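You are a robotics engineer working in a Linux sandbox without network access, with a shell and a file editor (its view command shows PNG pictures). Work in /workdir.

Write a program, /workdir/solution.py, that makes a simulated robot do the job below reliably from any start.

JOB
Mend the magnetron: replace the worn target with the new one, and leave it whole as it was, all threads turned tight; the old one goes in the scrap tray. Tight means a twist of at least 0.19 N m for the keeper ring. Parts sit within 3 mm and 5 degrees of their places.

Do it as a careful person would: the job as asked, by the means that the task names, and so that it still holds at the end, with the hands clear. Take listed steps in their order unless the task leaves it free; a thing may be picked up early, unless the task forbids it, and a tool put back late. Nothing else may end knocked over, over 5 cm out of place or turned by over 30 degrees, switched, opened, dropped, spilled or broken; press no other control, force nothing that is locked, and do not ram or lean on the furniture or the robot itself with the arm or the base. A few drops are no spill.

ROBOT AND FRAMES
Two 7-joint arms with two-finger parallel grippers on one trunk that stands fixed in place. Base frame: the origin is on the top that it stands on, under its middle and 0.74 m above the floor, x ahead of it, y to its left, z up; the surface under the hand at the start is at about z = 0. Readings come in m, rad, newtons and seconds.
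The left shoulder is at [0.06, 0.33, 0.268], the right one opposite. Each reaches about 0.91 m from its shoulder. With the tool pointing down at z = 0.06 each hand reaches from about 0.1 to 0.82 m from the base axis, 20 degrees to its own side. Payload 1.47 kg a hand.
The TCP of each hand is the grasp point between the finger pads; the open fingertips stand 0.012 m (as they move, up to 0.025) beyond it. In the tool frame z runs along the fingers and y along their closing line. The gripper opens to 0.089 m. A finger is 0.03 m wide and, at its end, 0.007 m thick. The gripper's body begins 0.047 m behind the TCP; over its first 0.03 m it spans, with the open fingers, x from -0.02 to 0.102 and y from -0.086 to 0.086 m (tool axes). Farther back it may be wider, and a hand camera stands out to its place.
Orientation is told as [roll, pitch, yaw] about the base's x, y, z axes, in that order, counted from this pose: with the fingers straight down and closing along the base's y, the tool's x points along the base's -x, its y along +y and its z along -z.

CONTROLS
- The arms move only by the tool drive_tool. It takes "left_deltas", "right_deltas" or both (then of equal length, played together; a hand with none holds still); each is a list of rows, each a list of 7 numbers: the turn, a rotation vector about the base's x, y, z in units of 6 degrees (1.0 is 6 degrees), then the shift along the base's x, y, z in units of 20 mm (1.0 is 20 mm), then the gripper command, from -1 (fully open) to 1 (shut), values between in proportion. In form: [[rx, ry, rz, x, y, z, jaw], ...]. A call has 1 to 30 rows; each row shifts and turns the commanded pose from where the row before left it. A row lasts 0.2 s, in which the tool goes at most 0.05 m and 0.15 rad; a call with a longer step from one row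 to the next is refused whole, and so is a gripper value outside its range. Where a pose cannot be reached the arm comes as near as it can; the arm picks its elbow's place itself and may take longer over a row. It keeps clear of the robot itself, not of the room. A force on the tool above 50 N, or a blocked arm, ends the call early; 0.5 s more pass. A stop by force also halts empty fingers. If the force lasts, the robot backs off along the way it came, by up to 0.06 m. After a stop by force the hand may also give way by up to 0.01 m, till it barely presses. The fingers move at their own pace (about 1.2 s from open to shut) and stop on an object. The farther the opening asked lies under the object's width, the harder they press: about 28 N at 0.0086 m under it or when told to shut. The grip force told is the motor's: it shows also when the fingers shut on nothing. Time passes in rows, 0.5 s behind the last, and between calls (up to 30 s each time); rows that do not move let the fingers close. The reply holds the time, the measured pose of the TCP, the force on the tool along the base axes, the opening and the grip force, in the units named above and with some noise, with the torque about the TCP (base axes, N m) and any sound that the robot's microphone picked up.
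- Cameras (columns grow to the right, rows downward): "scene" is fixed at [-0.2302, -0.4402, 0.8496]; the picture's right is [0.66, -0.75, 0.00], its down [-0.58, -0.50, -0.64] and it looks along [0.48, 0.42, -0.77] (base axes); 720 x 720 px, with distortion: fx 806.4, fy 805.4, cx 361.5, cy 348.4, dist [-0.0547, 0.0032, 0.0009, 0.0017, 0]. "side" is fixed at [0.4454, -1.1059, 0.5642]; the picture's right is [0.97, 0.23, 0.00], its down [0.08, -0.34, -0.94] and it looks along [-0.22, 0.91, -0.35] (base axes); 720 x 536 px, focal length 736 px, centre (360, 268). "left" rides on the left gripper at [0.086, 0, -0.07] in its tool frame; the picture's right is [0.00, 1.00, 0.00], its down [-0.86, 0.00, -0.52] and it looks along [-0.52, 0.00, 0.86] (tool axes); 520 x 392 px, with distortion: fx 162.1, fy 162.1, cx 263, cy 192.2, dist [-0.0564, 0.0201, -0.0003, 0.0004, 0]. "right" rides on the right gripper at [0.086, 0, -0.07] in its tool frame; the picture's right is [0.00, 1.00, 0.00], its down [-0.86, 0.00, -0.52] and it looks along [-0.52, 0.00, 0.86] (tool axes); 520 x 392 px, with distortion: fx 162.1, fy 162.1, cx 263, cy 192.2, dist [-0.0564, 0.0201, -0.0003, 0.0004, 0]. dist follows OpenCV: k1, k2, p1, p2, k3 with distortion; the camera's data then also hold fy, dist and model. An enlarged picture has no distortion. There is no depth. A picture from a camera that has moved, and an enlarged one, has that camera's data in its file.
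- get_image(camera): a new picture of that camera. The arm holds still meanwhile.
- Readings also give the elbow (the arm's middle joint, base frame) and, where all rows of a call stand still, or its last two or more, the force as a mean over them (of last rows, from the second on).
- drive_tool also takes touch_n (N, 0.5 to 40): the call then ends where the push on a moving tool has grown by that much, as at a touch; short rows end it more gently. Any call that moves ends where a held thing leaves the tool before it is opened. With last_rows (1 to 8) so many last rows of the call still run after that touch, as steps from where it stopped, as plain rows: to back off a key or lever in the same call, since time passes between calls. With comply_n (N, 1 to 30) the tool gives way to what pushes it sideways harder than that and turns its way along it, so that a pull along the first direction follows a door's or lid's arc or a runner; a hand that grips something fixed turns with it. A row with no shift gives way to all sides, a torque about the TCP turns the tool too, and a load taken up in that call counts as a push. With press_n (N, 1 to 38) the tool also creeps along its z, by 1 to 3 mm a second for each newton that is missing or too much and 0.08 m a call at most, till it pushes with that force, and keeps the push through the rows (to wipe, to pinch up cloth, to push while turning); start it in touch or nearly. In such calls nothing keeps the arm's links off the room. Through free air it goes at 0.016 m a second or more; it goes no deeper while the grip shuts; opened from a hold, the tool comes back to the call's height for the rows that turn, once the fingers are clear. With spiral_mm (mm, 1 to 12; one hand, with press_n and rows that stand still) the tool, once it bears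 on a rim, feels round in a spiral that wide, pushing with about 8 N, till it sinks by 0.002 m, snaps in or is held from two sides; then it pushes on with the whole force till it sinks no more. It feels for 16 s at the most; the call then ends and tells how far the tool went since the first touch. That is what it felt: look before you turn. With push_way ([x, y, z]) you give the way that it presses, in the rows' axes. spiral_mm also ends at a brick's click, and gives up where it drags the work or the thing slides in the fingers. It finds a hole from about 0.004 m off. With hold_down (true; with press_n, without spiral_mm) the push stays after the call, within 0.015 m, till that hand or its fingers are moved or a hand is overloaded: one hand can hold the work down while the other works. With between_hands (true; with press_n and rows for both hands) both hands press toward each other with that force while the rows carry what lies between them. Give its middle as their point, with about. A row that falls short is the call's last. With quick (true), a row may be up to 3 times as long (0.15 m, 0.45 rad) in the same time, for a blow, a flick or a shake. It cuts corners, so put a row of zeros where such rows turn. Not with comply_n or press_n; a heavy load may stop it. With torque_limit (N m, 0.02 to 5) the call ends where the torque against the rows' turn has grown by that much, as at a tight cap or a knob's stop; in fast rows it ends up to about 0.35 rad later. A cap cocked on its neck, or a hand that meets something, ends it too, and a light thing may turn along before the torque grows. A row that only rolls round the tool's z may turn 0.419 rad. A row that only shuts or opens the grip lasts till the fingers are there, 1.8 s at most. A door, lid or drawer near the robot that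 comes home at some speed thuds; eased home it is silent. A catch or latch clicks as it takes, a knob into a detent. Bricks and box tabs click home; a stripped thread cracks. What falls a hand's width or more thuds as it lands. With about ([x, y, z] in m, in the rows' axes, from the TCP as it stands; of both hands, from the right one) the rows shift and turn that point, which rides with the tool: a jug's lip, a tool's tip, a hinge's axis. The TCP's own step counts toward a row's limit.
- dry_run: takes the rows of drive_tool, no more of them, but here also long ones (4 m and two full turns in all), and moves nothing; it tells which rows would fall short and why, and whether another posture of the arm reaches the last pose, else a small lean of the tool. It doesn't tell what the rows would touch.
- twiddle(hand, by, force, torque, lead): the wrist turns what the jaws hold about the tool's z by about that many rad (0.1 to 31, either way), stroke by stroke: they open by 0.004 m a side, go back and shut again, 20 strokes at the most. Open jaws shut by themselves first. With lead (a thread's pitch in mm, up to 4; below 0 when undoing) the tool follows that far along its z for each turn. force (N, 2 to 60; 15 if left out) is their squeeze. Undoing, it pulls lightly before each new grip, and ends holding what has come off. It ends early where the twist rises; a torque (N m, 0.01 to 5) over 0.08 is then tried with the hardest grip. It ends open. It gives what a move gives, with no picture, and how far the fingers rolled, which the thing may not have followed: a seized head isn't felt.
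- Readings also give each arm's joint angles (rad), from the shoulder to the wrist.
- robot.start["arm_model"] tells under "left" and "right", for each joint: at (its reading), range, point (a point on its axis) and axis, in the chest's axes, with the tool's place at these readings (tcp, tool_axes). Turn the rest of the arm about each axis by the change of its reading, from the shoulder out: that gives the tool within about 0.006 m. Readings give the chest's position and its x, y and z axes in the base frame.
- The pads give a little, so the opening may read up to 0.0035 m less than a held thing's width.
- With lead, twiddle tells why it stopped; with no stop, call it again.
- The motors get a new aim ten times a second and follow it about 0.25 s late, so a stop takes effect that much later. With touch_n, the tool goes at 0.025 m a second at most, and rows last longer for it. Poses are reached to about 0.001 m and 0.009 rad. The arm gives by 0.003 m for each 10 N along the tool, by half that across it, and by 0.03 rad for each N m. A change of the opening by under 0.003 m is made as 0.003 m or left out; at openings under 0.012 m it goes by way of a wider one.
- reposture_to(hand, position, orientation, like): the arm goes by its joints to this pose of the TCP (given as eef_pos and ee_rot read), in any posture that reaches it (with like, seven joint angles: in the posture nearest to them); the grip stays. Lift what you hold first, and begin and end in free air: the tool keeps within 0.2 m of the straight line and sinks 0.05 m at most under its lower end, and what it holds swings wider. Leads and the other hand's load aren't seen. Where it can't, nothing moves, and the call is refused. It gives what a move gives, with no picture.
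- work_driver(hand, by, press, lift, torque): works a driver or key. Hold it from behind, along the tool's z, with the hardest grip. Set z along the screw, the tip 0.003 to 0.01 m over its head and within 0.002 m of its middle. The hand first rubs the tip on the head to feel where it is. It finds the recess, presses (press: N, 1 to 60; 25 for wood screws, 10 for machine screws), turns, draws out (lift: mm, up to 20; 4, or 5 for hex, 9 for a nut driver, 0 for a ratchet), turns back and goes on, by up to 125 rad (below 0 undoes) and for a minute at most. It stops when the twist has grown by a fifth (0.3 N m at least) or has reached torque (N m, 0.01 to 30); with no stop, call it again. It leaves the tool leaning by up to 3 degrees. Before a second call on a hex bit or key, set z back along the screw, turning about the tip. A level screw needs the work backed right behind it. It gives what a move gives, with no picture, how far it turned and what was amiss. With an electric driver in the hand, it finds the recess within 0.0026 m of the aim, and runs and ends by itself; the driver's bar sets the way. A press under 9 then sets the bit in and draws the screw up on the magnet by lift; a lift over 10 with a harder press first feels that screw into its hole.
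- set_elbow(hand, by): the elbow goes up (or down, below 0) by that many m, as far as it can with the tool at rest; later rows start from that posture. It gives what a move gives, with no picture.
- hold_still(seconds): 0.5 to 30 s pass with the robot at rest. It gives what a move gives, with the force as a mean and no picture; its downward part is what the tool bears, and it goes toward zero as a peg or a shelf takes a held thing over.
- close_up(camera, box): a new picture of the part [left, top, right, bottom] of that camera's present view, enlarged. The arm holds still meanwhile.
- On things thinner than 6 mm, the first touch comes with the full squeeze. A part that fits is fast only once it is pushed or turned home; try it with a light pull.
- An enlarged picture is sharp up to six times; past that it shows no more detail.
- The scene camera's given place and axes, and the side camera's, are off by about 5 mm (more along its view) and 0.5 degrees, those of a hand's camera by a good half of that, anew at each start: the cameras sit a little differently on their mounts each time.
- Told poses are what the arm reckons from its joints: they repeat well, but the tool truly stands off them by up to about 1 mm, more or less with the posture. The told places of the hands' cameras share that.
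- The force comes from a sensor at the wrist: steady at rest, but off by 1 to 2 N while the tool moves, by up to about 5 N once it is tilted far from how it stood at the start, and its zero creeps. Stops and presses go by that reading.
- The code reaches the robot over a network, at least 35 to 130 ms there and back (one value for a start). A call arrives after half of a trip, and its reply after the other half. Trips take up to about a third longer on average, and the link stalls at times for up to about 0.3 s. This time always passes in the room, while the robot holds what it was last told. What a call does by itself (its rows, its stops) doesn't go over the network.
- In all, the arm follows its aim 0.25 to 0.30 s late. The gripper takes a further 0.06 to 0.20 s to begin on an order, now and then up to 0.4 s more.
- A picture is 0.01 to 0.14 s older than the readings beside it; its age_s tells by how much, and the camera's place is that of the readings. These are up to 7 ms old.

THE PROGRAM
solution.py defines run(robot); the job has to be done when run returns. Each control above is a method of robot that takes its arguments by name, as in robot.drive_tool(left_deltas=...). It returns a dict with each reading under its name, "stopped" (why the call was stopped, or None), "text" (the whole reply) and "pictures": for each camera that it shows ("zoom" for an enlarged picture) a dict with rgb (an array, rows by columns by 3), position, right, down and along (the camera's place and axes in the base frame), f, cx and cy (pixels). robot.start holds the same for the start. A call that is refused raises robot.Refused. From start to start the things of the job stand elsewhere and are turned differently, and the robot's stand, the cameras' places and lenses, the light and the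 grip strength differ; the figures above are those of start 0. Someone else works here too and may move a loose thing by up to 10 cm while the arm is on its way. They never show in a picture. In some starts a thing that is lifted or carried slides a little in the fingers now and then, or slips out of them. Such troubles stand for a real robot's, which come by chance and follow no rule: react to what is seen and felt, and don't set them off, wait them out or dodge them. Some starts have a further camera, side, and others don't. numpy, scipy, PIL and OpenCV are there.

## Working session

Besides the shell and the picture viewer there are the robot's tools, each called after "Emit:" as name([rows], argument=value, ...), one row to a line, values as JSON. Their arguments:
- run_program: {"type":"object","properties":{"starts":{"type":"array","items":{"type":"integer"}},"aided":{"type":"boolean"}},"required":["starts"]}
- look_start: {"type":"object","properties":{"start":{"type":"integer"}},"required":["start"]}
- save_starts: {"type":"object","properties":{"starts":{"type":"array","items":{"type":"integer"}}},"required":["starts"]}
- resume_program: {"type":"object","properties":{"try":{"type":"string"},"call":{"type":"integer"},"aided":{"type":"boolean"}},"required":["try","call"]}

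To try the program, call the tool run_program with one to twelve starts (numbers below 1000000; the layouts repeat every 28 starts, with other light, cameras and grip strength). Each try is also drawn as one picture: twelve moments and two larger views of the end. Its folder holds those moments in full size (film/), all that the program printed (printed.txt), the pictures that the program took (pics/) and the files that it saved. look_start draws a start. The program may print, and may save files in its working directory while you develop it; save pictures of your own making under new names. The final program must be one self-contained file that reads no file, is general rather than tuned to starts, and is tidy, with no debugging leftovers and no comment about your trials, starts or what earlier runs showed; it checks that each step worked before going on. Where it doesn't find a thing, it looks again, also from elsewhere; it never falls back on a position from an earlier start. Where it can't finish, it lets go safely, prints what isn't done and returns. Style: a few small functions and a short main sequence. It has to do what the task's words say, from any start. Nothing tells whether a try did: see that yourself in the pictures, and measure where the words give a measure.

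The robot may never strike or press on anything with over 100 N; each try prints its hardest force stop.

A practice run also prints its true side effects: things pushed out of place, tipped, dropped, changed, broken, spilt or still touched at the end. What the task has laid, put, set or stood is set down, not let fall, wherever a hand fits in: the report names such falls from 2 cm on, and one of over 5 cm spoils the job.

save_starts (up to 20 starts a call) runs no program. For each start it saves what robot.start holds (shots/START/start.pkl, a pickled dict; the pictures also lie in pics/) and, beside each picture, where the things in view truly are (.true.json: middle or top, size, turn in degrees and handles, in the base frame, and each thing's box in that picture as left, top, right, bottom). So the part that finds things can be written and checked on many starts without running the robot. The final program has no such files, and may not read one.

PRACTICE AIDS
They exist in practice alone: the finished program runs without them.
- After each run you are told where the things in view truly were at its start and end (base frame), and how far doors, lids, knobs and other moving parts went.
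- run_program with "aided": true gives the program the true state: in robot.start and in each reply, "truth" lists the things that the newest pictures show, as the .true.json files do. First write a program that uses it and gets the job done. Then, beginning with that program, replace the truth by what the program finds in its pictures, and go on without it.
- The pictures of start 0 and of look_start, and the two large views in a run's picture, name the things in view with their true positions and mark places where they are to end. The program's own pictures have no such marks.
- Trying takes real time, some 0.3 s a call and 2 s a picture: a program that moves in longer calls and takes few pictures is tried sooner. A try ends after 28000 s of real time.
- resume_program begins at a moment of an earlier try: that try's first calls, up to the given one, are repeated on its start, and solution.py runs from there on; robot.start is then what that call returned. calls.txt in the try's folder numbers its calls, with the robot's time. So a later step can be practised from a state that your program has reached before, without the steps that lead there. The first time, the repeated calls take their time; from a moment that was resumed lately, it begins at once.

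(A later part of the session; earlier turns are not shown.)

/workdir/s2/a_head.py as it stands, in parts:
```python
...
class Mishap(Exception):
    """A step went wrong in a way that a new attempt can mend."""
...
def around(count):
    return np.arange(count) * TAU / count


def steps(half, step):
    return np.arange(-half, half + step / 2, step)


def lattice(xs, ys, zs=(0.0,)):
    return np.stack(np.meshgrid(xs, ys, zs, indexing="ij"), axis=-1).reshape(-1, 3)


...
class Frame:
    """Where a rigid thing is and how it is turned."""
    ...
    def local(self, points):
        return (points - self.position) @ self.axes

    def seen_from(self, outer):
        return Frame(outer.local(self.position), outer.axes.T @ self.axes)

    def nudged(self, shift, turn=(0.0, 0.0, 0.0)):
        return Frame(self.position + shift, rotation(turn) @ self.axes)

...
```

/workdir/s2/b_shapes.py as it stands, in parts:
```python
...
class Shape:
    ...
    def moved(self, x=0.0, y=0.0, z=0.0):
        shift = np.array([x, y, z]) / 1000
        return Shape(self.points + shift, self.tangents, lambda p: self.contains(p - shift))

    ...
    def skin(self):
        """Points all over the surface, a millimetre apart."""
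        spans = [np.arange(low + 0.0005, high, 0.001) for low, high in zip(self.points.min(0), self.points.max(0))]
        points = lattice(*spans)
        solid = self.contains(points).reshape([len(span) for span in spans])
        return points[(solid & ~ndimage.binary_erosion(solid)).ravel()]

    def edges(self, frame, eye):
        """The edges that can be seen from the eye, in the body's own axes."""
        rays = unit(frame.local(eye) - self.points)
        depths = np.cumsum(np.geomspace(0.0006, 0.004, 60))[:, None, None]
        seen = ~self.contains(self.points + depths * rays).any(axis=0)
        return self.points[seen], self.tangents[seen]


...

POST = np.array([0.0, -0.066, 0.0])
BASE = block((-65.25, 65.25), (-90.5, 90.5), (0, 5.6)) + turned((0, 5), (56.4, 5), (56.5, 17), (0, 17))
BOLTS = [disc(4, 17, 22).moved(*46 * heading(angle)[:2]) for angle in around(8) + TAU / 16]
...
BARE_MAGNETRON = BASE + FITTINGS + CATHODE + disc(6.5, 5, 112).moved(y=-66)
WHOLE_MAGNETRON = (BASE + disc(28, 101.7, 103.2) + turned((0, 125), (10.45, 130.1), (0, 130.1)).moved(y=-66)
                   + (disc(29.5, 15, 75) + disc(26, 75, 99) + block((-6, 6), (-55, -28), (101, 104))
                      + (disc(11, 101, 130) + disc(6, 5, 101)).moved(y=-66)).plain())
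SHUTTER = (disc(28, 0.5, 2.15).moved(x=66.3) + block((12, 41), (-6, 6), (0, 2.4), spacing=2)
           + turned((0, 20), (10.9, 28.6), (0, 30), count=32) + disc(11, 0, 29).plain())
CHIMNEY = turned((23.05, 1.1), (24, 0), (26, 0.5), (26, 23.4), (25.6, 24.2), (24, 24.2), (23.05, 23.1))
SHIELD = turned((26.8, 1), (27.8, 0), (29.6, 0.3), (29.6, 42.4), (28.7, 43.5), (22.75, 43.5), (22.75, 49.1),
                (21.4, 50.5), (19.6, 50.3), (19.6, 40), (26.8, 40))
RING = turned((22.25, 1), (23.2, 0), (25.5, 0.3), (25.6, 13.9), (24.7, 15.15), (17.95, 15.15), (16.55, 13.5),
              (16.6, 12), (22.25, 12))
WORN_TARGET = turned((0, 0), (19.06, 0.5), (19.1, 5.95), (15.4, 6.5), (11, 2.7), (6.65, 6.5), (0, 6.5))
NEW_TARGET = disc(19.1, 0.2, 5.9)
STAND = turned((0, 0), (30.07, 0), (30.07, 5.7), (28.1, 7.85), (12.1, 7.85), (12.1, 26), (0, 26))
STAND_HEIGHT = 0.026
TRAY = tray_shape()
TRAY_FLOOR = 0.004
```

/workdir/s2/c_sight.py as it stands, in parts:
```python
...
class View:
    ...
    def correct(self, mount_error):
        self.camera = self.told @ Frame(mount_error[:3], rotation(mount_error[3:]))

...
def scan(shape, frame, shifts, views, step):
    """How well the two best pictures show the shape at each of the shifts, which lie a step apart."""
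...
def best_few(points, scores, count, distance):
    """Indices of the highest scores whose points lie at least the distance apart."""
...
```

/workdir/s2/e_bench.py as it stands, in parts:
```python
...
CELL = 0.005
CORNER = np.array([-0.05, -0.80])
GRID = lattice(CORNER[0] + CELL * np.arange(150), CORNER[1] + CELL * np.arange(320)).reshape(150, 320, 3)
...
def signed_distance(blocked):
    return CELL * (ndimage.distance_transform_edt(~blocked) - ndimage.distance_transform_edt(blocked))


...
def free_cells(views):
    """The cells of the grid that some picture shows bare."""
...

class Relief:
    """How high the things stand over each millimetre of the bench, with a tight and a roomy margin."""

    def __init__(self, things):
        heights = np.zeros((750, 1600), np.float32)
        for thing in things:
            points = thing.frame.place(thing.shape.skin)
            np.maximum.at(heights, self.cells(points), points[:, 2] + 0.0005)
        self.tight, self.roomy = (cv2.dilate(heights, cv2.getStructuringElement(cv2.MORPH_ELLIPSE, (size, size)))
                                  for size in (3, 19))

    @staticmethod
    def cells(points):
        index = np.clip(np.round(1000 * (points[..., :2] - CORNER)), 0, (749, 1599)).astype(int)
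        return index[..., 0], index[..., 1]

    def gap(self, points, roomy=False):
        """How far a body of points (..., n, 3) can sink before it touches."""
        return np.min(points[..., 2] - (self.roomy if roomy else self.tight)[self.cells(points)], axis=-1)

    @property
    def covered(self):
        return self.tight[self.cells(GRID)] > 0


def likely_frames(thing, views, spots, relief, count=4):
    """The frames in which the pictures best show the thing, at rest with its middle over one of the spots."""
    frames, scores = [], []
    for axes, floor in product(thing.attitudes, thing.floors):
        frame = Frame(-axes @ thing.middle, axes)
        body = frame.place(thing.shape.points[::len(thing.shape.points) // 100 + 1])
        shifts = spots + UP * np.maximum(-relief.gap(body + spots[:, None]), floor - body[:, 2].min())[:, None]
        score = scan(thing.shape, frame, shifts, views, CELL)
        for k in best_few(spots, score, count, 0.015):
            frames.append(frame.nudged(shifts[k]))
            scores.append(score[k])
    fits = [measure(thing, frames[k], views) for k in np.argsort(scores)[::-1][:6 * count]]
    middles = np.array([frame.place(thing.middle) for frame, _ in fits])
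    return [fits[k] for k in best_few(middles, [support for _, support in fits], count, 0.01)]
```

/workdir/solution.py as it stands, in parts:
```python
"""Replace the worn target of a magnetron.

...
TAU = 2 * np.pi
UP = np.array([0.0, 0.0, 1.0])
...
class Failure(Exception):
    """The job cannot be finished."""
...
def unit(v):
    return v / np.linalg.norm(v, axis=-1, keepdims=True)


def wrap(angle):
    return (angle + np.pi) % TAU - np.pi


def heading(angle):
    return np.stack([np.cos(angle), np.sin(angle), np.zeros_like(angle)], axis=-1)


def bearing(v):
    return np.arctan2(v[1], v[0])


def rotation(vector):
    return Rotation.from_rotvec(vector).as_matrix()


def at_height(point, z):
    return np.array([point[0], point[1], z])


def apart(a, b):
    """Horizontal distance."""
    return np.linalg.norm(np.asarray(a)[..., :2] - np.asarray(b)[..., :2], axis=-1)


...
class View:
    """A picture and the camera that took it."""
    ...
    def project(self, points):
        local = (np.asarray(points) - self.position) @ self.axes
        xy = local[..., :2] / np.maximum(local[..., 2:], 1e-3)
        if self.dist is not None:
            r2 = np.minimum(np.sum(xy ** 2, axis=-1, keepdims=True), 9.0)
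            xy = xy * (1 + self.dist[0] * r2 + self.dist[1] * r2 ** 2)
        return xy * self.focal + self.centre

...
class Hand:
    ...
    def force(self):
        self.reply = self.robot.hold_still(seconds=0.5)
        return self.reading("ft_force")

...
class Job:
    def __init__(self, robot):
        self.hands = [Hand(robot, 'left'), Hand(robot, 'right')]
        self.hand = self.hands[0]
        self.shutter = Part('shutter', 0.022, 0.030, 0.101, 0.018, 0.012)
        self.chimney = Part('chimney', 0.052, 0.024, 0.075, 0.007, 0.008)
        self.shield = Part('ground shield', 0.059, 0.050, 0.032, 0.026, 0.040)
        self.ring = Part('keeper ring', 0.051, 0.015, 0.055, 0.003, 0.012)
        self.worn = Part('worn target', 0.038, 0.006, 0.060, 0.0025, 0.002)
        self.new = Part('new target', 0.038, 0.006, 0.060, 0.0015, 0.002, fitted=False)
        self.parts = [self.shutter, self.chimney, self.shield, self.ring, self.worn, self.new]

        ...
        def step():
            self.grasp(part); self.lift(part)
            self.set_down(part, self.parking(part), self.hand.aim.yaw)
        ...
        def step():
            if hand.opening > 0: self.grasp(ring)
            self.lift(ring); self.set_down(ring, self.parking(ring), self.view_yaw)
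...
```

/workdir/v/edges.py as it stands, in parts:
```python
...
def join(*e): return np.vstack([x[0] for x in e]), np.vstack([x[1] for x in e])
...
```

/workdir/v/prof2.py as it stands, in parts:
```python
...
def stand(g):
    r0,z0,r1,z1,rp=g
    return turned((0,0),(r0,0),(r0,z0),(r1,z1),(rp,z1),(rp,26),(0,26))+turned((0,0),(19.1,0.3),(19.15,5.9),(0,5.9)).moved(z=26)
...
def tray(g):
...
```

```bash
cd /workdir && cat > s2/d_things.py <<'E'
# ----------------------------------------------------------------------- things

def attitudes(tilts=(), turns=(0.0,)):
    """Ways in which a thing may lie: upright at each turn, and tilted toward eight sides."""
    return ([rotation(UP * turn) for turn in turns]
            + [rotation(tilt * heading(side)) for tilt in tilts for side in around(8 if tilt < 3 else 1)])


@dataclass(eq=False)
class Thing:
    name: str
    shape: Shape
    attitudes: list
    round: bool = True
    floors: tuple = (0.0,)      # heights on which it may stand
    seat: Frame = None          # its place on the magnetron
    frame: Frame = None         # where it was last seen
    lost: bool = True

    def put_at(self, frame):
        self.frame, self.lost = frame, False

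    @cached_property
    def middle(self):
        return (self.shape.points.min(axis=0) + self.shape.points.max(axis=0)) / 2

    @cached_property
    def radius(self):
        return np.linalg.norm(self.shape.points - self.middle, axis=1).max()

    @property
    def centre(self):
        return self.frame.place(self.middle)


@dataclass(eq=False)
class Part(Thing):
    width: float = 0.0          # between the fingers
    reach: float = 0.006        # how far the fingertips go past half its height
    push_at: float = None       # the height at which shut fingers are put to press it home
    either_way_up: bool = False
    screwed: bool = False
    grip_side: float = None     # the direction in which it was last gripped, in its own axes


def make_parts():
    """Shutter, chimney, ground shield, keeper ring, worn and new target, with seats in the magnetron's axes."""
    one_sided = attitudes((0.4, 0.8, np.pi / 2, np.pi - 0.8, np.pi - 0.4, np.pi))
    two_sided = attitudes((0.4, 0.8, np.pi / 2))
    return [Part("shutter", SHUTTER, attitudes(turns=around(36)), round=False, width=0.022, reach=-0.003,
                 seat=Frame(np.array([0, -0.0654, 0.101]), rotation(UP * np.pi / 2)), push_at=0.035),
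            Part("chimney", CHIMNEY, two_sided, seat=Frame(0.075 * UP), width=0.052, either_way_up=True),
            Part("ground shield", SHIELD, one_sided, seat=Frame(0.032 * UP), width=0.059, reach=0.002, push_at=0.0475),
            Part("keeper ring", RING, one_sided, seat=Frame(0.0547 * UP), width=0.051, screwed=True),
            Part("worn target", WORN_TARGET, one_sided, seat=Frame(0.06 * UP), width=0.038, either_way_up=True),
            Part("new target", NEW_TARGET, two_sided, seat=Frame(0.06 * UP), width=0.038, either_way_up=True,
                 floors=(0.0, STAND_HEIGHT))]


E
python - <<'E'
s=open('/workdir/s2/b_shapes.py').read()
s=s.replace("POST = np.array([0.0, -0.066, 0.0])\n","")
if not s.endswith("\n\n\n"): s=s.rstrip("\n")+"\n\n\n"
open('/workdir/s2/b_shapes.py','w').write(s)
s=open('/workdir/s2/e_bench.py').read()
i=s.index('class Relief')
s=s[:i]+'''class Relief:
    """How high things stand over each millimetre of the bench, with a tight and with a roomy margin."""

    def __init__(self, things, clutter):
        heights = cv2.resize(clutter.astype(np.float32), None, fx=5, fy=5)
        for thing in things:
            points = thing.frame.place(thing.shape.skin)
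            np.maximum.at(heights, self.cells(points), points[:, 2] + 0.0005)
        self.tight, self.roomy = (cv2.dilate(heights, cv2.getStructuringElement(cv2.MORPH_ELLIPSE, (size, size)))
                                  for size in (3, 19))
        self.covered = self.tight[self.cells(GRID)] > 0

    def cells(self, points):
        index = np.clip(np.round(1000 * (points[..., :2] - CORNER)) + 2, 0, 5 * np.array(GRID.shape[:2]) - 1)
        return index[..., 0].astype(int), index[..., 1].astype(int)

    def gap(self, points, roomy=False):
        """How far a body of points (..., n, 3) can sink before it touches."""
        return np.min(points[..., 2] - (self.roomy if roomy else self.tight)[self.cells(points)], axis=-1)


def lack(need, have):
    return np.maximum(need - have, 0)


class Bench:
    """What is known of the top and of the things on it."""

    def __init__(self):
        self.parts = make_parts()
        self.magnetron = Thing("magnetron", WHOLE_MAGNETRON, attitudes(turns=around(36)), round=False)
        self.tray = Thing("scrap tray", TRAY, attitudes(turns=around(36)[:9]), round=False)
        self.stand = Thing("new target on its stand", STAND + NEW_TARGET.moved(z=1000 * STAND_HEIGHT), attitudes())
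        self.free = np.zeros(GRID.shape[:2], bool)
        self.clutter = np.zeros(GRID.shape[:2])

    def others(self, without):
        return [thing for thing in (self.magnetron, self.tray, self.stand, *self.parts)
                if thing is not without and not thing.lost]

    def relief(self, without=None):
        return Relief(self.others(without), self.clutter)

    def map_clutter(self):
        """Take what is neither bare nor known for a thing of someone else's, the taller the wider it is."""
        unknown = ndimage.binary_opening(~self.free & (signed_distance(self.relief().covered) > 0.012), iterations=3)
        self.clutter = unknown * np.minimum(0.06 - 2.5 * signed_distance(unknown), 0.27)

    def in_tray(self, part):
        inside = self.tray.frame.local(part.centre)
        return not part.lost and np.max(abs(inside[:2])) < 0.045 and inside[2] < 0.025

    def parking(self, part, shoulder):
        """Bare places near the magnetron with room for the hand all round, the best first."""
        room = signed_distance(~self.free | self.relief(part).covered)
        span = apart(GRID, shoulder)
        costs = (apart(GRID, self.magnetron.frame.position) + 10 * (lack(0.29, span) + lack(span, 0.62))
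                 + 20 * lack(part.radius + 0.02, room) + 3 * lack(part.radius + 0.045, room)
                 + 3 * lack(0.13, signed_distance(self.clutter > 0)))
        spots = GRID.reshape(-1, 3)
        level = rotation(UP * part.frame.turn)
        return [Frame(spots[k] - at_height(level @ part.middle, 0), level)
                for k in best_few(spots, -costs.ravel(), 3, 0.04)]


def resting_frames(thing, views, spots, step, relief):
    """Frames in which the thing might rest with its middle over one of the spots, and how well each is seen."""
    frames, scores = [], []
    for axes, floor in product(thing.attitudes, thing.floors):
        frame = Frame(-axes @ thing.middle, axes)
        body = frame.place(thing.shape.points[::len(thing.shape.points) // 100 + 1])
        heights = np.maximum(-relief.gap(body + spots[:, None]), floor - body[:, 2].min())
        shifts = spots + UP * heights[:, None]
        score = scan(thing.shape, frame, shifts, views, step) * (1 - 0.2 * np.sin(frame.tilt))
        for k in best_few(spots, score, 3, 0.02):
            frames.append(frame.nudged(shifts[k]))
            scores.append(score[k])
    return frames, np.array(scores)


'''
open('/workdir/s2/e_bench.py','w').write(s)
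E
cat > s2/f_hand.py <<'E'
# --------------------------------------------------------------------- the hand

POINTING_DOWN = np.diag([-1.0, 1.0, -1.0])
FULL_OPENING = 0.089
PLAY = 0.011            # by how much open fingers are wider than a part


def tip_length(opening):
    """How far the fingertips stand beyond the TCP; the fingers swing on 55 mm links."""
    return np.sqrt(0.055 ** 2 - (opening / 2 - 0.009) ** 2) - 0.030


def fingers(width):
    """Points on the fingers, from open to shut on this width, in tool axes."""
    ys = width / 2 + np.linspace(0.002, 0.008 + PLAY / 2, 5)
    return lattice(steps(0.015, 0.003), [*ys, *-ys], tip_length(width) - np.array([0, 0.012, 0.024]))


def hand_body(width):
    """Points on the finger links, the gripper's body, its camera and the wrist, in tool axes."""
    links = [lattice(steps(0.02, 0.008), np.array([-1, 1]) * ((width + PLAY) / 2 + out), [tip_length(width) - back])
             for out, back in ((0.012, 0.03), (0.02, 0.036), (0.031, 0.045), (0.042, 0.053))]
    wrist = [0.05 * heading(around(16)) - UP * back for back in (0.075, 0.12, 0.18, 0.25)]
    return np.vstack([*links, *wrist, lattice([-0.02, 0, 0.02], steps(0.06, 0.01), [-0.047]),
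                      lattice(np.linspace(0.03, 0.108, 9), steps(0.024, 0.008), [-0.047])])


@dataclass
class Pose:
    """A tool pose. The yaw is not wrapped; the lean is a rotation vector in tool axes."""
    position: np.ndarray
    yaw: float
    lean: np.ndarray = field(default_factory=lambda: np.zeros(3))

    @cached_property
    def frame(self):
        return Frame(self.position, rotation(UP * self.yaw) @ POINTING_DOWN @ rotation(self.lean))

    @staticmethod
    def of(frame, yaw_near):
        yaw = yaw_near + wrap(Frame(frame.position, frame.axes @ POINTING_DOWN).turn - yaw_near)
        lean = Rotation.from_matrix(frame.seen_from(Pose(frame.position, yaw).frame).axes).as_rotvec()
        return Pose(frame.position, yaw, lean)

    def shifted(self, shift, turn=0.0):
        return Pose(self.position + shift, self.yaw + turn, self.lean)

    def at(self, z):
        return Pose(at_height(self.position, z), self.yaw, self.lean)

    def angle_to(self, other):
        return abs(other.yaw - self.yaw) + np.linalg.norm(other.lean - self.lean)

    def line_to(self, goal, step, turn_step):
        """Evenly spaced poses from here (left out) to the goal."""
        count = max(np.linalg.norm(goal.position - self.position) / step, self.angle_to(goal) / turn_step, 1)
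        return [Pose(self.position + share * (goal.position - self.position), self.yaw + share * (goal.yaw - self.yaw),
                     self.lean + share * (goal.lean - self.lean))
                for share in np.linspace(0, 1, int(np.ceil(count - 1e-6)) + 1)[1:]]


class Hand:
    """One arm with its gripper and camera."""

    def __init__(self, robot, name):
        self.robot, self.name, self.reply = robot, name, robot.start
        self.side = 1 if name == "left" else -1
        self.shoulder = at_height(robot.start["arm_model"][name]["point"][0], 0.0)
        self.aim, self.opening, self.sounds = self.pose, FULL_OPENING, ""
        self.load = self.hold = None        # the part that it carries, and its frame in tool axes
        self.lens = View(robot.start["pictures"][name])
        self.mount, self.mount_error = self.lens.told.seen_from(self.pose.frame), np.zeros(6)

    def reading(self, key):
        return np.array(self.reply[f"{self.name}_{key}"], dtype=float)

    @property
    def position(self):
        return self.reading("eef_pos")

    @property
    def pose(self):
        axes = Rotation.from_euler("xyz", self.reading("ee_rot")).as_matrix() @ POINTING_DOWN
        roll = self.side * self.reading("joint angles")[6]
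        return Pose.of(Frame(self.position, axes), self.easy_yaw(self.position) + roll)

    def easy_yaw(self, position):
        """The yaw at which the wrist is in the middle of its range."""
        return bearing(position - self.shoulder) + np.pi

    def stance(self, frame):
        return Pose.of(frame, self.easy_yaw(frame.position))

    def strain(self, pose):
        """A cost that grows toward the ends of the wrist's range and of the arm's reach."""
        roll = abs(pose.yaw - self.easy_yaw(pose.position))
        span = apart(pose.frame.place(-0.247 * UP), self.shoulder)
        return 0.02 * roll + lack(roll, 2.4) + 20 * (lack(span, 0.69) + lack(0.2, span))

    def outline(self):
        """Points on the hand and on what it carries, in tool axes."""
        width = self.load.width if self.load else max(self.opening - PLAY, 0)
        load = [self.hold.place(self.load.shape.skin[::23])] if self.load else []
        return np.vstack([fingers(width), hand_body(width), *load])

    def rows(self, poses):
        jaw = float(np.clip(1 - 2 * self.opening / FULL_OPENING, -1, 1))
        rows = []
        for a, b in zip([self.aim] + poses, poses):
            turn = Rotation.from_matrix(b.frame.axes @ a.frame.axes.T).as_rotvec() / np.radians(6)
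            shift = (np.round(b.position, 4) - np.round(a.position, 4)) / 0.02
            rows.append([*map(float, turn), *map(float, shift), jaw])
        return {f"{self.name}_deltas": rows}

    def drive(self, poses, **options):
        """Run through the poses. Returns False if the move ended on the way."""
        for first in range(0, len(poses), 30):
            chunk = poses[first:first + 30]
            self.reply = self.robot.drive_tool(**self.rows(chunk), **options)
            self.sounds += self.reply["text"]
            if self.reply["stopped"] or "out of reach" in self.reply["text"] or "press_n" in options:
                self.aim = self.pose
                if self.load and "left the tool" in str(self.reply["stopped"]):
                    raise Mishap("it slipped out of the fingers")
                return False
            self.aim = chunk[-1]
        return True

    def move(self, goal, speed=0.1, turn_speed=0.7, **options):
        return self.drive(self.aim.line_to(goal, speed / 5, turn_speed / 5), **options)

    def feel_down(self, z, speed, force):
        """Go down to z, or until the tool touches something. Returns how far above z it stopped."""
        before = self.aim
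        if not self.move(before.at(z), speed, touch_n=force):
            self.aim = before.at(self.position[2])
        return self.position[2] - z

    def settle(self, position):
        """Nudge the aim until the tool is measured over the position; the joints move in small steps."""
        for _ in range(4):
            miss = at_height(position - self.position, 0)
            if np.linalg.norm(miss) < 0.0004:
                break
            self.drive([self.aim.shifted(miss * (1.0 if np.linalg.norm(miss) > 0.001 else 0.6))] * 2)

    def route(self, goal, relief):
        """The way to the goal, or to as near above it as is safe: round the shoulder, and just over all things."""
        way = [self.aim] + self.aim.line_to(goal, 0.007, 0.047)
        least = np.minimum(0.24, np.linspace(*(apart(p.position, self.shoulder) for p in (self.aim, goal)), len(way)))
        outward = [at_height(pose.position, 0) - self.shoulder for pose in way]
        way = [pose.shifted(unit(out) * lack(span, np.linalg.norm(out))) for pose, out, span in zip(way, outward, least)]
        outline, clearance = self.outline(), 0.013 if self.load else 0.02
        needs = [pose.position[2] + clearance - relief.gap(pose.frame.place(outline), roomy=True) for pose in way]
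        needs = np.maximum(ndimage.maximum_filter1d(needs, 5), min(self.aim.position[2], goal.position[2]))
        needs[[0, -1]] = np.maximum(needs[[0, -1]], [self.aim.position[2], goal.position[2]])
        index = np.arange(len(way))
        heights = np.max(needs - 0.007 * abs(index - index[:, None]), axis=1)
        corners = [pose.at(z) for pose, z in zip(way, heights)]
        return corners[:-1:3] + [corners[-1], goal.at(needs[-1])]

    def reaches(self, poses):
        try:
            return "every row is in reach" in self.robot.dry_run(**self.rows(poses))["text"]
        except self.robot.Refused:
            return False

    def go_to_best(self, options, relief):
        """Travel to the cheapest option in reach and return it; each is (cost, pose, poses to follow, ...)."""
        costs = np.array([cost + max(map(self.strain, [pose, *later])) for cost, pose, later, *_ in options])
        for _ in range(min(len(options), 50)):
            best = np.argmin(costs)
            _, goal, later, *_ = options[best]
            way = self.route(goal, relief)
            if self.reaches(way[:-2:len(way) // 12 + 1] + way[-2:] + later):
                self.follow(way)
                return options[best]
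            costs += [0.3 * (goal.angle_to(pose) < 0.3 and apart(goal.position, pose.position) < 0.03)
                      for _, pose, *_ in options]
            costs[best] = np.inf
        raise Mishap("the hand cannot get there")

    def follow(self, way):
        """Go through the corners of a route, then put the elbow back over the line from shoulder to hand."""
        poses = [pose for a, b in zip([self.aim] + way, way) for pose in a.line_to(b, 0.031, 0.145)]
        if not self.drive(poses) and np.linalg.norm(self.position - way[-1].position) > 0.004:
            raise Mishap("the arm was held up")
        if abs(self.reading("joint angles")[4]) > 0.2 and np.linalg.norm(self.aim.lean) < 0.2:
            self.reply = self.robot.set_elbow(hand=self.name, by=0.3)

    def grip(self, opening):
        self.opening, self.load = opening, None
        self.drive([self.aim] * 2)

    def grips(self, part):
        return abs(self.reading("width") - part.width + 0.0005) < 0.003

    def rest(self):
        self.reply = self.robot.hold_still(seconds=0.5)

    def look(self):
        return View(self.robot.get_image(camera=self.name)["pictures"][self.name], self.mount_error)

    def look_closely(self, point, radius):
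        """An enlarged picture of what lies within the radius of the point."""
        self.lens.camera = self.pose.frame @ self.mount
        pixels = self.lens.project(point + radius * unit(lattice(*[(-1, 0, 1)] * 3)))
        size = np.array(self.lens.rgb.shape[1::-1])
        box = size * np.clip(np.max(np.ptp(pixels, axis=0) / size), 1 / 6, 1)
        corner = np.clip((pixels.min(axis=0) + pixels.max(axis=0) - box) / 2, 0, size - box)
        reply = self.robot.close_up(camera=self.name, box=[int(v) for v in (*corner, *(corner + box))])
        return View(reply["pictures"]["zoom"], self.mount_error)


E
cat > s2/g_find.py <<'E'
# ---------------------------------------------------------------------- finding

LOOKOUT_HEIGHT = 0.31
SEEN = 0.5              # the share of a thing's edges that must show


def stand_aside(hand, bench):
    """Swing an arm out to its own side."""
    goal = at_height(hand.shoulder + 0.52 * heading(hand.side * np.pi / 2), 0.34)
    roll = np.clip(hand.aim.yaw - hand.easy_yaw(hand.position), -2.4, 2.4)
    hand.follow(hand.route(Pose(goal, hand.easy_yaw(goal) + roll), bench.relief()))


def hover(hand, bench, point, yaw):
    """Bring the empty hand to about this point and yaw."""
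    shifts = [np.zeros(3), *(0.04 * heading(around(6))), *(0.09 * heading(around(6)))]
    poses = [(abs(turn) + 8 * np.linalg.norm(shift), Pose(point + shift, yaw + turn))
             for turn, shift in product(steps(1.5, 0.3), shifts)]
    hand.go_to_best([(cost, hand.stance(pose.frame), []) for cost, pose in poses], bench.relief())


def look_around(hand, bench, point, radius, stations):
    """Close pictures of a point from stations, each a turn of the wrist and a height above the point."""
    hand.grip(FULL_OPENING)
    easy, views = hand.easy_yaw(point), []
    for turn, height in stations[::-1 if hand.aim.yaw > easy else 1]:
        hover(hand, bench, point + height * UP, easy + turn)
        views.append(hand.look_closely(point, radius))
    return views


def overview(hand, bench, turn=0.0):
    """Whole pictures of the bench from two places, looking both ways."""
    hand.grip(FULL_OPENING)
    views = []
    for y, yaw in ((0.17, 0), (0.17, np.pi), (-0.15, np.pi), (-0.15, 0)):
        hover(hand, bench, np.array([0.28, y + 0.1 * turn, LOOKOUT_HEIGHT]), yaw + turn)
        views.append(hand.look())
    return views


def see(hand, thing, guess):
    """The thing's frame from one close look, or None if it is not about where it was expected."""
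    frame, support = measure(thing, guess, [hand.look_closely(guess.place(thing.middle), thing.radius + 0.015)])
    return frame if support > SEEN else None


def examine(hand, bench, thing, guess):
    """Look at a place from two sides. Returns the frame in which the thing rests there, or None."""
    point, relief = guess.place(thing.middle), bench.relief(thing)
    views = look_around(hand, bench, point, thing.radius + 0.025, [(-0.9, 0.11), (0.9, 0.11)])
    spots = at_height(point, 0) + lattice(steps(0.015, 0.0025), steps(0.015, 0.0025))
    frames, scores = resting_frames(thing, views, spots, 0.0025, relief)
    fits = [measure(thing, frame, views) for frame in [guess] + [frames[k] for k in np.argsort(-scores)[:6]]]
    for frame, support in sorted(fits, key=lambda fit: -fit[1]):
        body = frame.place(thing.shape.skin)
        heights = [relief.gap(body), *(body[:, 2].min() - floor for floor in thing.floors)]
        seated = thing.seat is not None and np.linalg.norm(frame.position - thing.seat.position) < 0.006
        if support > SEEN and (seated or np.min(np.abs(heights)) < 0.004):
            return frame
    return None


def calibrate(hand, bench, magnetron, guess):
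    """Measure the magnetron's frame and the error of the camera's mount together. Returns the frame, or None."""
    views = look_around(hand, bench, guess.position + 0.01 * UP, 0.125, [(-1.2, 0.17), (0.0, 0.21), (1.2, 0.17)])
    shifts = lattice(steps(0.01, 0.002), steps(0.01, 0.002))
    guess = guess.nudged(shifts[np.argmax(scan(magnetron.shape, guess, shifts, views, 0.004))])
    seen = [(view, *magnetron.shape.edges(guess, view.camera.position)) for view in views]

    def layout(x):
        frame = guess.nudged(x[6:9], x[9] * UP)
        for view in views:
            view.correct(x[:6])
        return [(view, frame.place(points), tangents @ frame.axes.T) for view, points, tangents in seen]

    spread = np.array([0.003] * 3 + [0.005] * 3 + [0.005, 0.005, 0.0007, 0.05])
    x, support = match_edges(layout, spread, (16, 12, 9, 6, 4, 3, 2.5, 2.5))
    if support < 0.6:
        return None
    hand.mount_error = x[:6]
    return guess.nudged(x[6:9], x[9] * UP)


def lookouts(hand, bench, thing, views):
    """Ever wider sets of pictures in which a thing may show, each with the cells to be searched."""
    if thing.frame is not None:
        point = at_height(thing.centre, 0.01)
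        yield look_around(hand, bench, point, 0.14, [(-1.2, 0.2), (0.0, 0.2), (1.2, 0.2)]), apart(GRID, point) < 0.14
    for turn in (0.0, 0.7, -0.7):
        views = views or overview(hand, bench, turn)
        inset = -signed_distance(~free_cells(views))
        yield views, (abs(inset - thing.radius / 2) < 0.035) & (apart(GRID, hand.shoulder) < 0.78)
        views = None


def guesses(hand, bench, thing, views):
    """Frames in which a lost thing may lie, the likeliest first."""
    if thing.seat is not None and apart(thing.frame.position, thing.seat.position) < 0.03:
        yield thing.seat
    for pictures, cells in lookouts(hand, bench, thing, views):
        for other in bench.others(thing):
            if other.centre[2] < 0.045 and other in bench.parts or thing not in bench.parts:
                cells &= apart(GRID, other.centre) > 0.7 * other.radius
        frames, scores = resting_frames(thing, pictures, GRID[cells], CELL, bench.relief(thing))
        for k in best_few(np.array([frame.place(thing.middle) for frame in frames]), scores, 3, 0.02):
            yield frames[k]


def find(hand, bench, thing, views=None, check=examine):
    """Search for a thing until a close look confirms it."""
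    thing.lost = True
    for guess in guesses(hand, bench, thing, views):
        try:
            frame = check(hand, bench, thing, guess)
        except Mishap:
            continue
        if frame is not None:
            return thing.put_at(frame)
    raise Failure(f"the {thing.name} was not found")


def survey(hand, bench):
    """Find the magnetron, the tray and the new target, and map the rest of the bench."""
    views = overview(hand, bench)
    find(hand, bench, bench.magnetron, views, calibrate)
    bench.magnetron.shape = BARE_MAGNETRON
    for part in bench.parts:
        part.seat = bench.magnetron.frame @ part.seat
    *fitted, new = bench.parts
    for part in fitted:
        part.put_at(part.seat)
    for view in views:
        view.correct(hand.mount_error)
    bench.free = free_cells(views)
    find(hand, bench, bench.tray, views)
    find(hand, bench, bench.stand, views)
    bench.stand.shape = STAND
    new.put_at(bench.stand.frame.nudged(STAND_HEIGHT * UP))
    bench.map_clutter()


E
cat > s2/h_handle.py <<'E'
# --------------------------------------------------------------------- handling

LEANS = (0, 0.08, -0.08, 0.16, -0.16, 0.3, -0.3, 0.45, -0.45, 0.75, 1.1)    # a positive one lifts the camera
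CARRY_HEIGHT = 0.033


def righting_lean(part, hold):
    """The lean of the tool at which a part held like this is upright."""
    x, y, z = hold.axes[:, 2] * (-1 if part.either_way_up and hold.axes[2, 2] > 0 else 1)
    return np.array([-y, np.arctan2(x, -z), 0])


def crowding(pose, width, relief):
    """A cost for how near the hand comes to other things; infinite if more than the fingers would touch."""
    body = pose.frame.place(hand_body(width))
    if relief.gap(body) < 0.003:
        return np.inf
    return (min(0.5, 30 * lack(0.01, relief.gap(body, roomy=True)))
            + min(0.1, 10 * lack(0, relief.gap(pose.frame.place(fingers(width)), roomy=True))))


def grasp_option(hand, part, relief, side, lean, shift):
    """The cost and pose of a grasp across the part's side direction, as deep as the surroundings allow."""
    closing, axis = part.frame.axes @ heading(side), part.frame.axes[:, 2]
    if abs(closing[2]) > 0.25:
        return np.inf, None
    down = unit(closing * closing[2] - UP)
    axes = np.column_stack([np.cross(closing, down), closing, down]) @ rotation([0, lean, 0])
    along, half, tip = abs(axis @ axes[:, 2]), part.middle[2], tip_length(part.width)
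    waist, reach = part.frame.place(half * UP), part.reach + 0.008 * (1 - along)
    frame = Frame(waist + axes @ [shift, 0, reach - tip], axes)
    frame = frame.nudged(UP * lack(-0.0005, relief.gap(frame.place(fingers(part.width)))))
    x, _, z = frame.local(waist)
    overlap = tip - z + half * along
    if abs(x) > 0.013 or overlap < 0.002:
        return np.inf, None
    pose, righting = hand.stance(frame), righting_lean(part, part.frame.seen_from(frame))[1]
    cost = (2 * lack(1, overlap / (reach + half * along)) + abs(lean) + 2 * abs(closing[2]) + 30 * abs(x)
            + 0.5 * abs(righting) + 4 * abs(righting - np.clip(righting, min(LEANS), max(LEANS)))
            + 0.1 * abs(wrap(side - (side if part.grip_side is None else part.grip_side))))
    return cost + crowding(pose, part.width, relief), pose


def approach(hand, bench, part):
    """Hover over the part, looking for it if need be. Returns the pose in which to grasp it."""
    for _ in range(4):
        if part.lost:
            find(hand, bench, part)
        relief, options = bench.relief(part), []
        for grasp in product(around(36 if part.round else 2), LEANS, (0, 0.006, -0.006, 0.011, -0.011)):
            cost, pose = grasp_option(hand, part, relief, *grasp)
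            if np.isfinite(cost):
                options.append((cost, pose.shifted(0.03 * UP), [pose], grasp))
        hand.opening = part.width + PLAY
        *_, grasp = hand.go_to_best(options, bench.relief())
        before, frame = part.frame, see(hand, part, part.frame)
        if frame is None:
            part.lost = True
            continue
        part.put_at(frame)
        cost, pose = grasp_option(hand, part, relief, *grasp)
        if np.isfinite(cost) and frame.seen_from(before).tilt < 0.1 and hand.aim.angle_to(pose) < 0.3:
            part.grip_side = grasp[0]
            return pose
    raise Mishap("it does not show clearly")


def close_on(hand, part, pose):
    """Go down round the part and shut the fingers on it."""
    hand.move(pose.at(hand.aim.position[2]))
    hand.settle(pose.position)
    if hand.feel_down(pose.position[2], 0.02, 4) < 0.003:
        hand.grip(0)
        if hand.grips(part):
            return
        hand.grip(part.width + PLAY)
    hand.move(hand.aim.shifted(0.03 * UP), 0.05)
    part.grip_side = (part.grip_side or 0) + 1.0
    raise Mishap("the fingers did not get round it")


def check_hold(hand):
    """See how the part now sits in the fingers."""
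    frame = see(hand, hand.load, hand.pose.frame @ hand.hold)
    if not hand.grips(hand.load):
        raise Mishap("it slipped out of the fingers")
    if frame is not None:
        hand.hold = frame.seen_from(hand.pose.frame)


def pick(hand, bench, part):
    """Take the part and lift it straight out of where it sits."""
    close_on(hand, part, approach(hand, bench, part))
    hand.load, hand.hold, hand.sounds = part, part.frame.seen_from(hand.pose.frame), ""
    outline = hand.pose.frame.place(hand.outline())
    rise = max(0.013 - bench.relief(part).gap(outline, roomy=True), CARRY_HEIGHT - outline[:, 2].min())
    hand.move(hand.aim.shifted(rise * UP), 0.02)
    check_hold(hand)


def placing_pose(hand, place, yaw, relief):
    """The pose in which the held part, as upright as the hand can lean, or else the fingertips come to rest."""
    part = hand.load
    lean = np.clip(righting_lean(part, hand.hold), [-0.3, min(LEANS), 0], [0.3, max(LEANS), 0])
    tool = Pose(np.zeros(3), yaw, lean).frame
    held = tool @ hand.hold
    foot = at_height(held.place(part.middle), held.place(part.shape.points)[:, 2].min())
    tool = tool.nudged(at_height(place.place(part.middle), place.position[2]) - foot)
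    return hand.stance(tool.nudged(UP * lack(0, relief.gap(tool.place(fingers(part.width))))))


def matching_yaw(hand, place):
    """The yaw of the tool at which the held part is turned like the place."""
    return hand.pose.yaw + wrap(place.turn - (hand.pose.frame @ hand.hold).turn)


def put(hand, bench, places, keyed=False):
    """Carry the held part to one of the places, lower it there by feel and let go."""
    part, relief, options = hand.load, bench.relief(hand.load), []
    for (rank, place), turn in product(enumerate(places), [0.0] if keyed else wrap(around(36))):
        pose = placing_pose(hand, place, matching_yaw(hand, place) + turn, relief)
        cost = 0.3 * rank + 0.1 * abs(turn) + crowding(pose, part.width, relief)
        if np.isfinite(cost):
            options.append((cost, pose.shifted(lack(CARRY_HEIGHT, place.position[2]) * UP), [pose], place))
    *_, place = hand.go_to_best(options, relief)
    check_hold(hand)
    pose = placing_pose(hand, place, matching_yaw(hand, place) if keyed else hand.aim.yaw, relief)
    hand.move(pose.at(hand.aim.position[2]), 0.03)
    hand.settle(pose.position)
    above = hand.aim
    hand.feel_down(pose.position[2] - 0.003, 0.01, 4)
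    if hand.position[2] > pose.position[2] + 0.005 and place is part.seat:
        hand.drive([hand.aim] * 2, press_n=8, spiral_mm=3, push_way=[0, 0, -1])
    if hand.position[2] > pose.position[2] + 0.005:
        hand.move(above, 0.02)
        bench.free &= apart(GRID, place.place(part.middle)) > part.radius
        raise Mishap("it does not go down")
    release(hand, bench)


def release(hand, bench):
    """Open the fingers, draw them up and see where the part is."""
    part, expected = hand.load, hand.pose.frame @ hand.hold
    hand.grip(part.width + PLAY)
    part.put_at(expected)
    hand.follow(hand.route(hand.aim.shifted(0.03 * UP), bench.relief()))
    frame = see(hand, part, expected)
    part.frame, part.lost = frame or expected, frame is None


def park(hand, bench):
    part = hand.load
    part.frame = hand.pose.frame @ hand.hold
    put(hand, bench, bench.parking(part, hand.shoulder))


def empty_hand(hand, bench):
    """Set down what is still in the fingers, or note that it is gone."""
    part = hand.load
    if part:
        hand.rest()
        hand.rest()
        if hand.grips(part):
            return park(hand, bench)
        part.frame, part.lost = hand.pose.frame @ hand.hold, True
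        hand.grip(part.width + PLAY)


E
cat > s2/i_steps.py <<'E'
# ------------------------------------------------------------------- the thread

PITCH = 0.001
TIGHT = 0.30            # N m


def loosening_stroke(hand, sweep):
    """Turn the ring out by one stroke. Returns True if it then follows a light pull."""
    hand.move(hand.aim.shifted(0, sweep), turn_speed=1.0)
    hand.rest()
    down, force = hand.aim, hand.reading("ft_force")[2]
    hand.move(down.shifted(0.003 * UP), 0.01)
    hand.rest()
    free = hand.reading("ft_force")[2] > min(force, 0) - 2.5 and hand.reading("ft_force")[2] > -3.5
    hand.move(down, 0.01)
    return free


def tightening_stroke(hand, sweep):
    """Turn the ring in by one stroke. Returns True once it has taken the full twist."""
    hand.move(hand.aim.shifted(-0.001 * UP))
    hand.rest()
    zero = hand.reading("torque")[2]
    if hand.move(hand.aim.shifted(0, sweep), turn_speed=0.8, torque_limit=0.2):
        return False
    twists = []
    while len(twists) < 12 and max(twists, default=0) < TIGHT:
        hand.move(hand.aim.shifted(0, -0.04))
        hand.rest()
        twists.append(hand.reading("torque")[2] - zero)
    return max(twists) > 0.8 * TIGHT


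def turn_ring(hand, bench, ring, way, stroke):
    """Turn the ring (way 1 undoes it) stroke by stroke, in the widest sweep for which the hand has room."""
    grasp = Pose(ring.frame.place((ring.middle[2] - ring.reach + tip_length(ring.width)) * UP), 0.0)
    relief, options = bench.relief(ring), []
    for half, yaw in product((0.96, 0.7, 0.45), hand.easy_yaw(grasp.position) + steps(2, 0.2)):
        poses = [grasp.shifted(0, yaw + way * turn) for turn in np.linspace(-half, half, 9)]
        cost = max(crowding(pose, ring.width, relief) for pose in poses) - 2 * half
        if np.isfinite(cost):
            options.append((cost, poses[0].shifted(0.03 * UP), poses, 2 * way * half))
    hand.opening = ring.width + PLAY
    _, _, (first, *_), sweep = hand.go_to_best(options, bench.relief())
    close_on(hand, ring, first)
    start = hand.aim
    for _ in range(int(6 * TAU / abs(sweep))):
        finished = stroke(hand, sweep)
        hand.grip(ring.width + PLAY)
        lead = PITCH * sweep / TAU * UP
        start, ring.frame = start.shifted(lead), ring.frame.nudged(lead)
        if finished:
            return hand.move(hand.aim.shifted(0.035 * UP), 0.05)
        hand.move(hand.aim.at(start.position[2]))
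        hand.move(start, turn_speed=2.0)
        hand.grip(0)
        if not hand.grips(ring):
            break
    hand.grip(ring.width + PLAY)
    hand.move(hand.aim.shifted(0.035 * UP), 0.05)
    raise Mishap("its thread does not run")


def loosen(hand, bench, ring):
    if ring.screwed:
        if ring.lost:
            find(hand, bench, ring)
        if apart(ring.frame.position, ring.seat.position) < 0.004:
            turn_ring(hand, bench, ring, 1, loosening_stroke)
        ring.screwed = False


# ---------------------------------------------------------------------- the job

def confirm_seated(hand, part, height=0.0015):
    """Look whether the part sits level in its seat, no higher than this."""
    frame = see(hand, part, part.frame)
    part.frame, part.lost = frame or part.frame, frame is None
    off = part.frame.seen_from(part.seat)
    if (part.lost or np.linalg.norm(off.position[:2]) > 0.002 or off.position[2] > height or off.tilt > 0.05
            or not part.round and abs(off.turn) > 0.06):
        raise Mishap("it does not sit in its place")


def take_off(hand, bench, part):
    loosen(hand, bench, part)
    pick(hand, bench, part)
    park(hand, bench)
    if part.lost:
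        find(hand, bench, part)
    if apart(part.centre, bench.magnetron.frame.position) < 0.1:
        raise Mishap("it is still on the magnetron")


def locate_tray(hand, bench):
    frame = examine(hand, bench, bench.tray, bench.tray.frame)
    if frame is None:
        return find(hand, bench, bench.tray)
    bench.tray.put_at(frame)


def scrap(hand, bench, part):
    locate_tray(hand, bench)
    try:
        pick(hand, bench, part)
    except Mishap:
        if hand.load is None and bench.in_tray(part):
            return
        raise
    shifts = [np.zeros(3), *(0.018 * heading(around(4)))]
    put(hand, bench, [Frame(bench.tray.frame.place(shift + TRAY_FLOOR * UP)) for shift in shifts])
    if part.lost:
        find(hand, bench, part)
    locate_tray(hand, bench)
    if not bench.in_tray(part):
        raise Mishap("it is not in the tray")


def fit(hand, bench, part, height=0.0015):
    pick(hand, bench, part)
    if np.linalg.norm(righting_lean(part, hand.hold)) > 0.35:
        raise Mishap("it has to be set upright first")
    put(hand, bench, [part.seat], keyed=not part.round)
    confirm_seated(hand, part, height)


def screw_on(hand, bench, ring):
    loosen(hand, bench, ring)
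    fit(hand, bench, ring, height=0.005)
    ring.screwed = True
    turn_ring(hand, bench, ring, -1, tightening_stroke)
    confirm_seated(hand, ring)


def press_on(hand, bench, part):
    """Fit the part, then push on it from above until it snaps home."""
    fit(hand, bench, part, height=0.005)
    above = Pose(at_height(part.seat.position, hand.aim.position[2]), hand.aim.yaw)
    hand.move(above)
    hand.feel_down(part.seat.position[2] + part.push_at + tip_length(0.03), 0.025, 4)
    hand.grip(0)
    for _ in range(16):
        if "snap" in hand.sounds or hand.reading("ft_force")[2] > 36:
            break
        hand.move(hand.aim.shifted(-0.002 * UP), 0.005)
    home = "snap" in hand.sounds or hand.reading("ft_force")[2] > 30
    hand.move(hand.aim.at(hand.position[2]), 0.02)
    hand.grip(part.width + PLAY)
    hand.move(above, 0.05)
    part.frame = part.seat
    confirm_seated(hand, part)
    if not home:
        raise Mishap("it did not snap home")


def persist(hand, bench, step, part):
    """Do a step, beginning anew with an empty hand after each mishap."""
    for _ in range(8):
        try:
            empty_hand(hand, bench)
            return step(hand, bench, part)
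        except Mishap as mishap:
            print(f"{part.name}: {mishap}")
    raise Failure(f"the {part.name} went wrong too often")


def withdraw(hand, bench):
    """Set down what the hand still holds, and lift it clear."""
    try:
        empty_hand(hand, bench)
    except Mishap:
        if hand.load:
            width, hand.load = hand.load.width, None
            hand.feel_down(0.0, 0.015, 4)
            hand.grip(width + PLAY)
    hand.move(hand.aim.at(max(hand.aim.position[2], 0.26)))


def run(robot):
    hand, bench = Hand(robot, "left"), Bench()
    shutter, chimney, shield, ring, worn, new = bench.parts
    todo = [(take_off, shutter), (take_off, chimney), (take_off, shield), (take_off, ring), (scrap, worn),
            (fit, new), (screw_on, ring), (press_on, shield), (fit, chimney), (press_on, shutter)]
    try:
        stand_aside(Hand(robot, "right"), bench)
        survey(hand, bench)
        while todo:
            persist(hand, bench, *todo[0])
            todo.pop(0)
        print("The magnetron is mended.")
    except (Failure, Mishap, robot.Refused) as failure:
        print(f"Stopped: {failure}. Not done:",
              "; ".join(f"{step.__name__.replace('_', ' ')} the {part.name}" for step, part in todo))
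    withdraw(hand, bench)
E
cat > s2/z_dev.py <<'E'


# ---- development aids (not in the final program)
import os, pickle, functools, traceback, time as _time
_LOG = open('log.txt', 'w'); _S = dict(n=0, tag=[], truth={}, call=0)
np.set_printoptions(suppress=True, linewidth=200)
def _log(*a): print(*a, file=_LOG, flush=True)
def _fmt(f):
    return None if f is None else f"[{' '.join(f'{1000*v:.1f}' for v in f.position)}] tilt {np.degrees(f.tilt):.1f} turn {np.degrees(f.turn):.1f}"
class _Proxy:
    def __init__(self, robot): self._r = robot; self.start = robot.start; self.Refused = robot.Refused
    def __getattr__(self, name):
        def call(**kw):
            _S['call'] += 1
            try: r = getattr(self._r, name)(**kw)
            except self.Refused as e: _log('   REFUSED', name, e); raise
            opts = ' '.join(f'{k}={v}' for k, v in kw.items() if not k.endswith('deltas'))
            rows = next((len(v) for k, v in kw.items() if k.endswith('deltas')), '')
            h = 'right' if 'right_deltas' in kw or kw.get('hand') == 'right' else 'left'
            if name == 'dry_run':
                if 'every row is in reach' not in r['text']: _log('   dry', r['text'][:160].replace('\n', ' '))
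            elif name in ('get_image', 'close_up'):
                _S['n'] += 1; os.makedirs('data', exist_ok=True)
                for t in r.get('truth') or []: _S['truth'][t['name']] = t
                pickle.dump(dict(picture=list(r['pictures'].values())[0], truth=r.get('truth'), tag=' '.join(_S['tag']), mount_error=_S['hand'].mount_error, pose=_S['hand'].pose.frame.position), open(f"data/{_S['n']:03d}.pkl", 'wb'))
                _log(f"   #{_S['call']} pic {_S['n']}")
            else:
                extra = [l for l in r['text'].split('\n') if not l.startswith(('clock', 'left_', 'right_', 'chest', 'left joints', 'right joints', 'stops so far'))]
                _log(f"   #{_S['call']} {r['clock']} {name[:5]} {rows} p={r[h+'_eef_pos']} r={r[h+'_ee_rot']} F={r[h+'_ft_force']} T={r[h+'_torque']} w={r[h+'_width']} g={r[h+'_finger_force']}", opts, ' | '.join(extra)[:260])
            return r
        return call
def _wrap(name):
    f = globals()[name]
    @functools.wraps(f)
    def g(*a, **k):
        things = [x.name for x in a if isinstance(x, Thing)]
        for x in a:
            if isinstance(x, Hand) and x.name == 'left': _S['hand'] = x
            if isinstance(x, Bench): _S['bench'] = x
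        _S['tag'].append(' '.join([name] + things * (len(_S['tag']) == 0 or name in ('find',))))
        _log('==', ' > '.join(_S['tag']), *[_fmt(x) for x in a if isinstance(x, Frame)])
        try:
            r = f(*a, **k)
            if name in ('examine', 'calibrate'): _log('->', name, _fmt(r), 'mount', np.round(1000 * _S['hand'].mount_error, 1))
            if name == 'survey': pickle.dump(dict(free=a[1].free, clutter=a[1].clutter, frames={t.name: (t.frame.position, t.frame.axes) for t in a[1].others(None)}), open('bench.pkl', 'wb'))
            return r
        except (Mishap, Failure) as e: _log('!!', name, type(e).__name__, e); raise
        finally: _S['tag'].pop()
    globals()[name] = g
for _n in 'survey find examine calibrate overview approach close_on check_hold pick put release park empty_hand turn_ring confirm_seated take_off scrap fit screw_on press_on withdraw'.split(): _wrap(_n)
_measure = measure
def measure(thing, guess, views):
    f, s = _measure(thing, guess, views); t = _S['truth'].get(thing.name.replace(' on its stand', ''))
    d = ' '.join(f'{1000*v:.1f}' for v in f.position - guess.position)
    _log(f'measure {thing.name}: {_fmt(f)} s={s:.2f} d=({d})', '' if not t else f"| true {t['centre']} z{t['foot_top_z']} yaw {t['yaw']} tilt {t['tilt']}")
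    return f, s
_match = match_edges
def match_edges(layout, spread, reaches):
    x, s = _match(layout, spread, reaches)
    if len(spread) == 10: _log('calibration', np.round(1000 * x, 1), round(s, 2))
    return x, s
_best = Hand.go_to_best
def _go(self, options, relief):
    o = _best(self, options, relief); p = o[2][0] if o[2] else o[1]
    _log(f'chose cost {o[0]:.2f} strain {self.strain(p):.2f} of {len(options)} at {np.round(p.position, 4)} yaw {p.yaw:.2f} lean {np.round(p.lean, 2)}', *[np.round(x, 3) for x in o[3:] if not isinstance(x, Frame)])
    return o
Hand.go_to_best = _go
_run = run
def run(robot):
    try: _run(_Proxy(robot))
    except Exception: _log(traceback.format_exc()); print(traceback.format_exc()[-1200:])
    _log('cpu', _time.process_time())
E
cat > build2.sh <<'E'
# build2.sh [dev]
cd /workdir; cat s2/[a-i]_*.py > solution.py; [ "$1" = dev ] && cat s2/z_dev.py >> solution.py; [ -n "$2" ] && cat "$2" >> solution.py; python -m py_compile solution.py; wc -l solution.py
E
cp solution.py src/solution_aided.py; sh build2.sh dev; cd /tmp && python -c "
import sys,time; sys.path.insert(0,'/workdir'); t=time.time(); import solution as s; print(time.time()-t)
for n in 'BARE_MAGNETRON SHUTTER CHIMNEY SHIELD RING WORN_TARGET NEW_TARGET STAND TRAY'.split():
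    t=time.time(); k=getattr(s,n).skin; print(n,len(k),k.min(0).round(4),k.max(0).round(4),round(time.time()-t,2))
for p in s.make_parts(): print(p.name,p.middle,p.radius)
"
```

```text
1310 solution.py
0.750669002532959
BARE_MAGNETRON 63575 [-0.0648 -0.09    0.0005] [0.0643 0.09   0.1115] 1.39
SHUTTER 5510 [-0.0104 -0.0275  0.0005] [0.0936 0.0275 0.0285] 0.02
CHIMNEY 6768 [-0.0255 -0.0255  0.0005] [0.0255 0.0255 0.0235] 0.0
SHIELD 17356 [-0.0291 -0.0291  0.0005] [0.0289 0.0289 0.0495] 0.01
RING 5463 [-0.0251 -0.0251  0.0005] [0.0249 0.0249 0.0145] 0.0
WORN_TARGET 2677 [-0.0186 -0.0186  0.001 ] [0.0184 0.0184 0.006 ] 0.0
NEW_TARGET 2718 [-0.0186 -0.0186  0.0007] [0.0184 0.0184 0.0057] 0.0
STAND 7509 [-0.0296 -0.0296  0.0005] [0.0294 0.0294 0.0255] 0.0
TRAY 48218 [-0.0591 -0.0591  0.0005] [0.0589 0.0589 0.0245] 0.04
shutter [0.0417 0.     0.0143] 0.054509173539873085
chimney [0.     0.     0.0121] 0.028470335438838795
ground shield [0.      0.      0.02525] 0.038712562560491916
keeper ring [0.       0.       0.007575] 0.02651745887146806
worn target [0.     0.     0.0035] 0.019294652108809842
new target [0.      0.      0.00305] 0.01931146032800213
```

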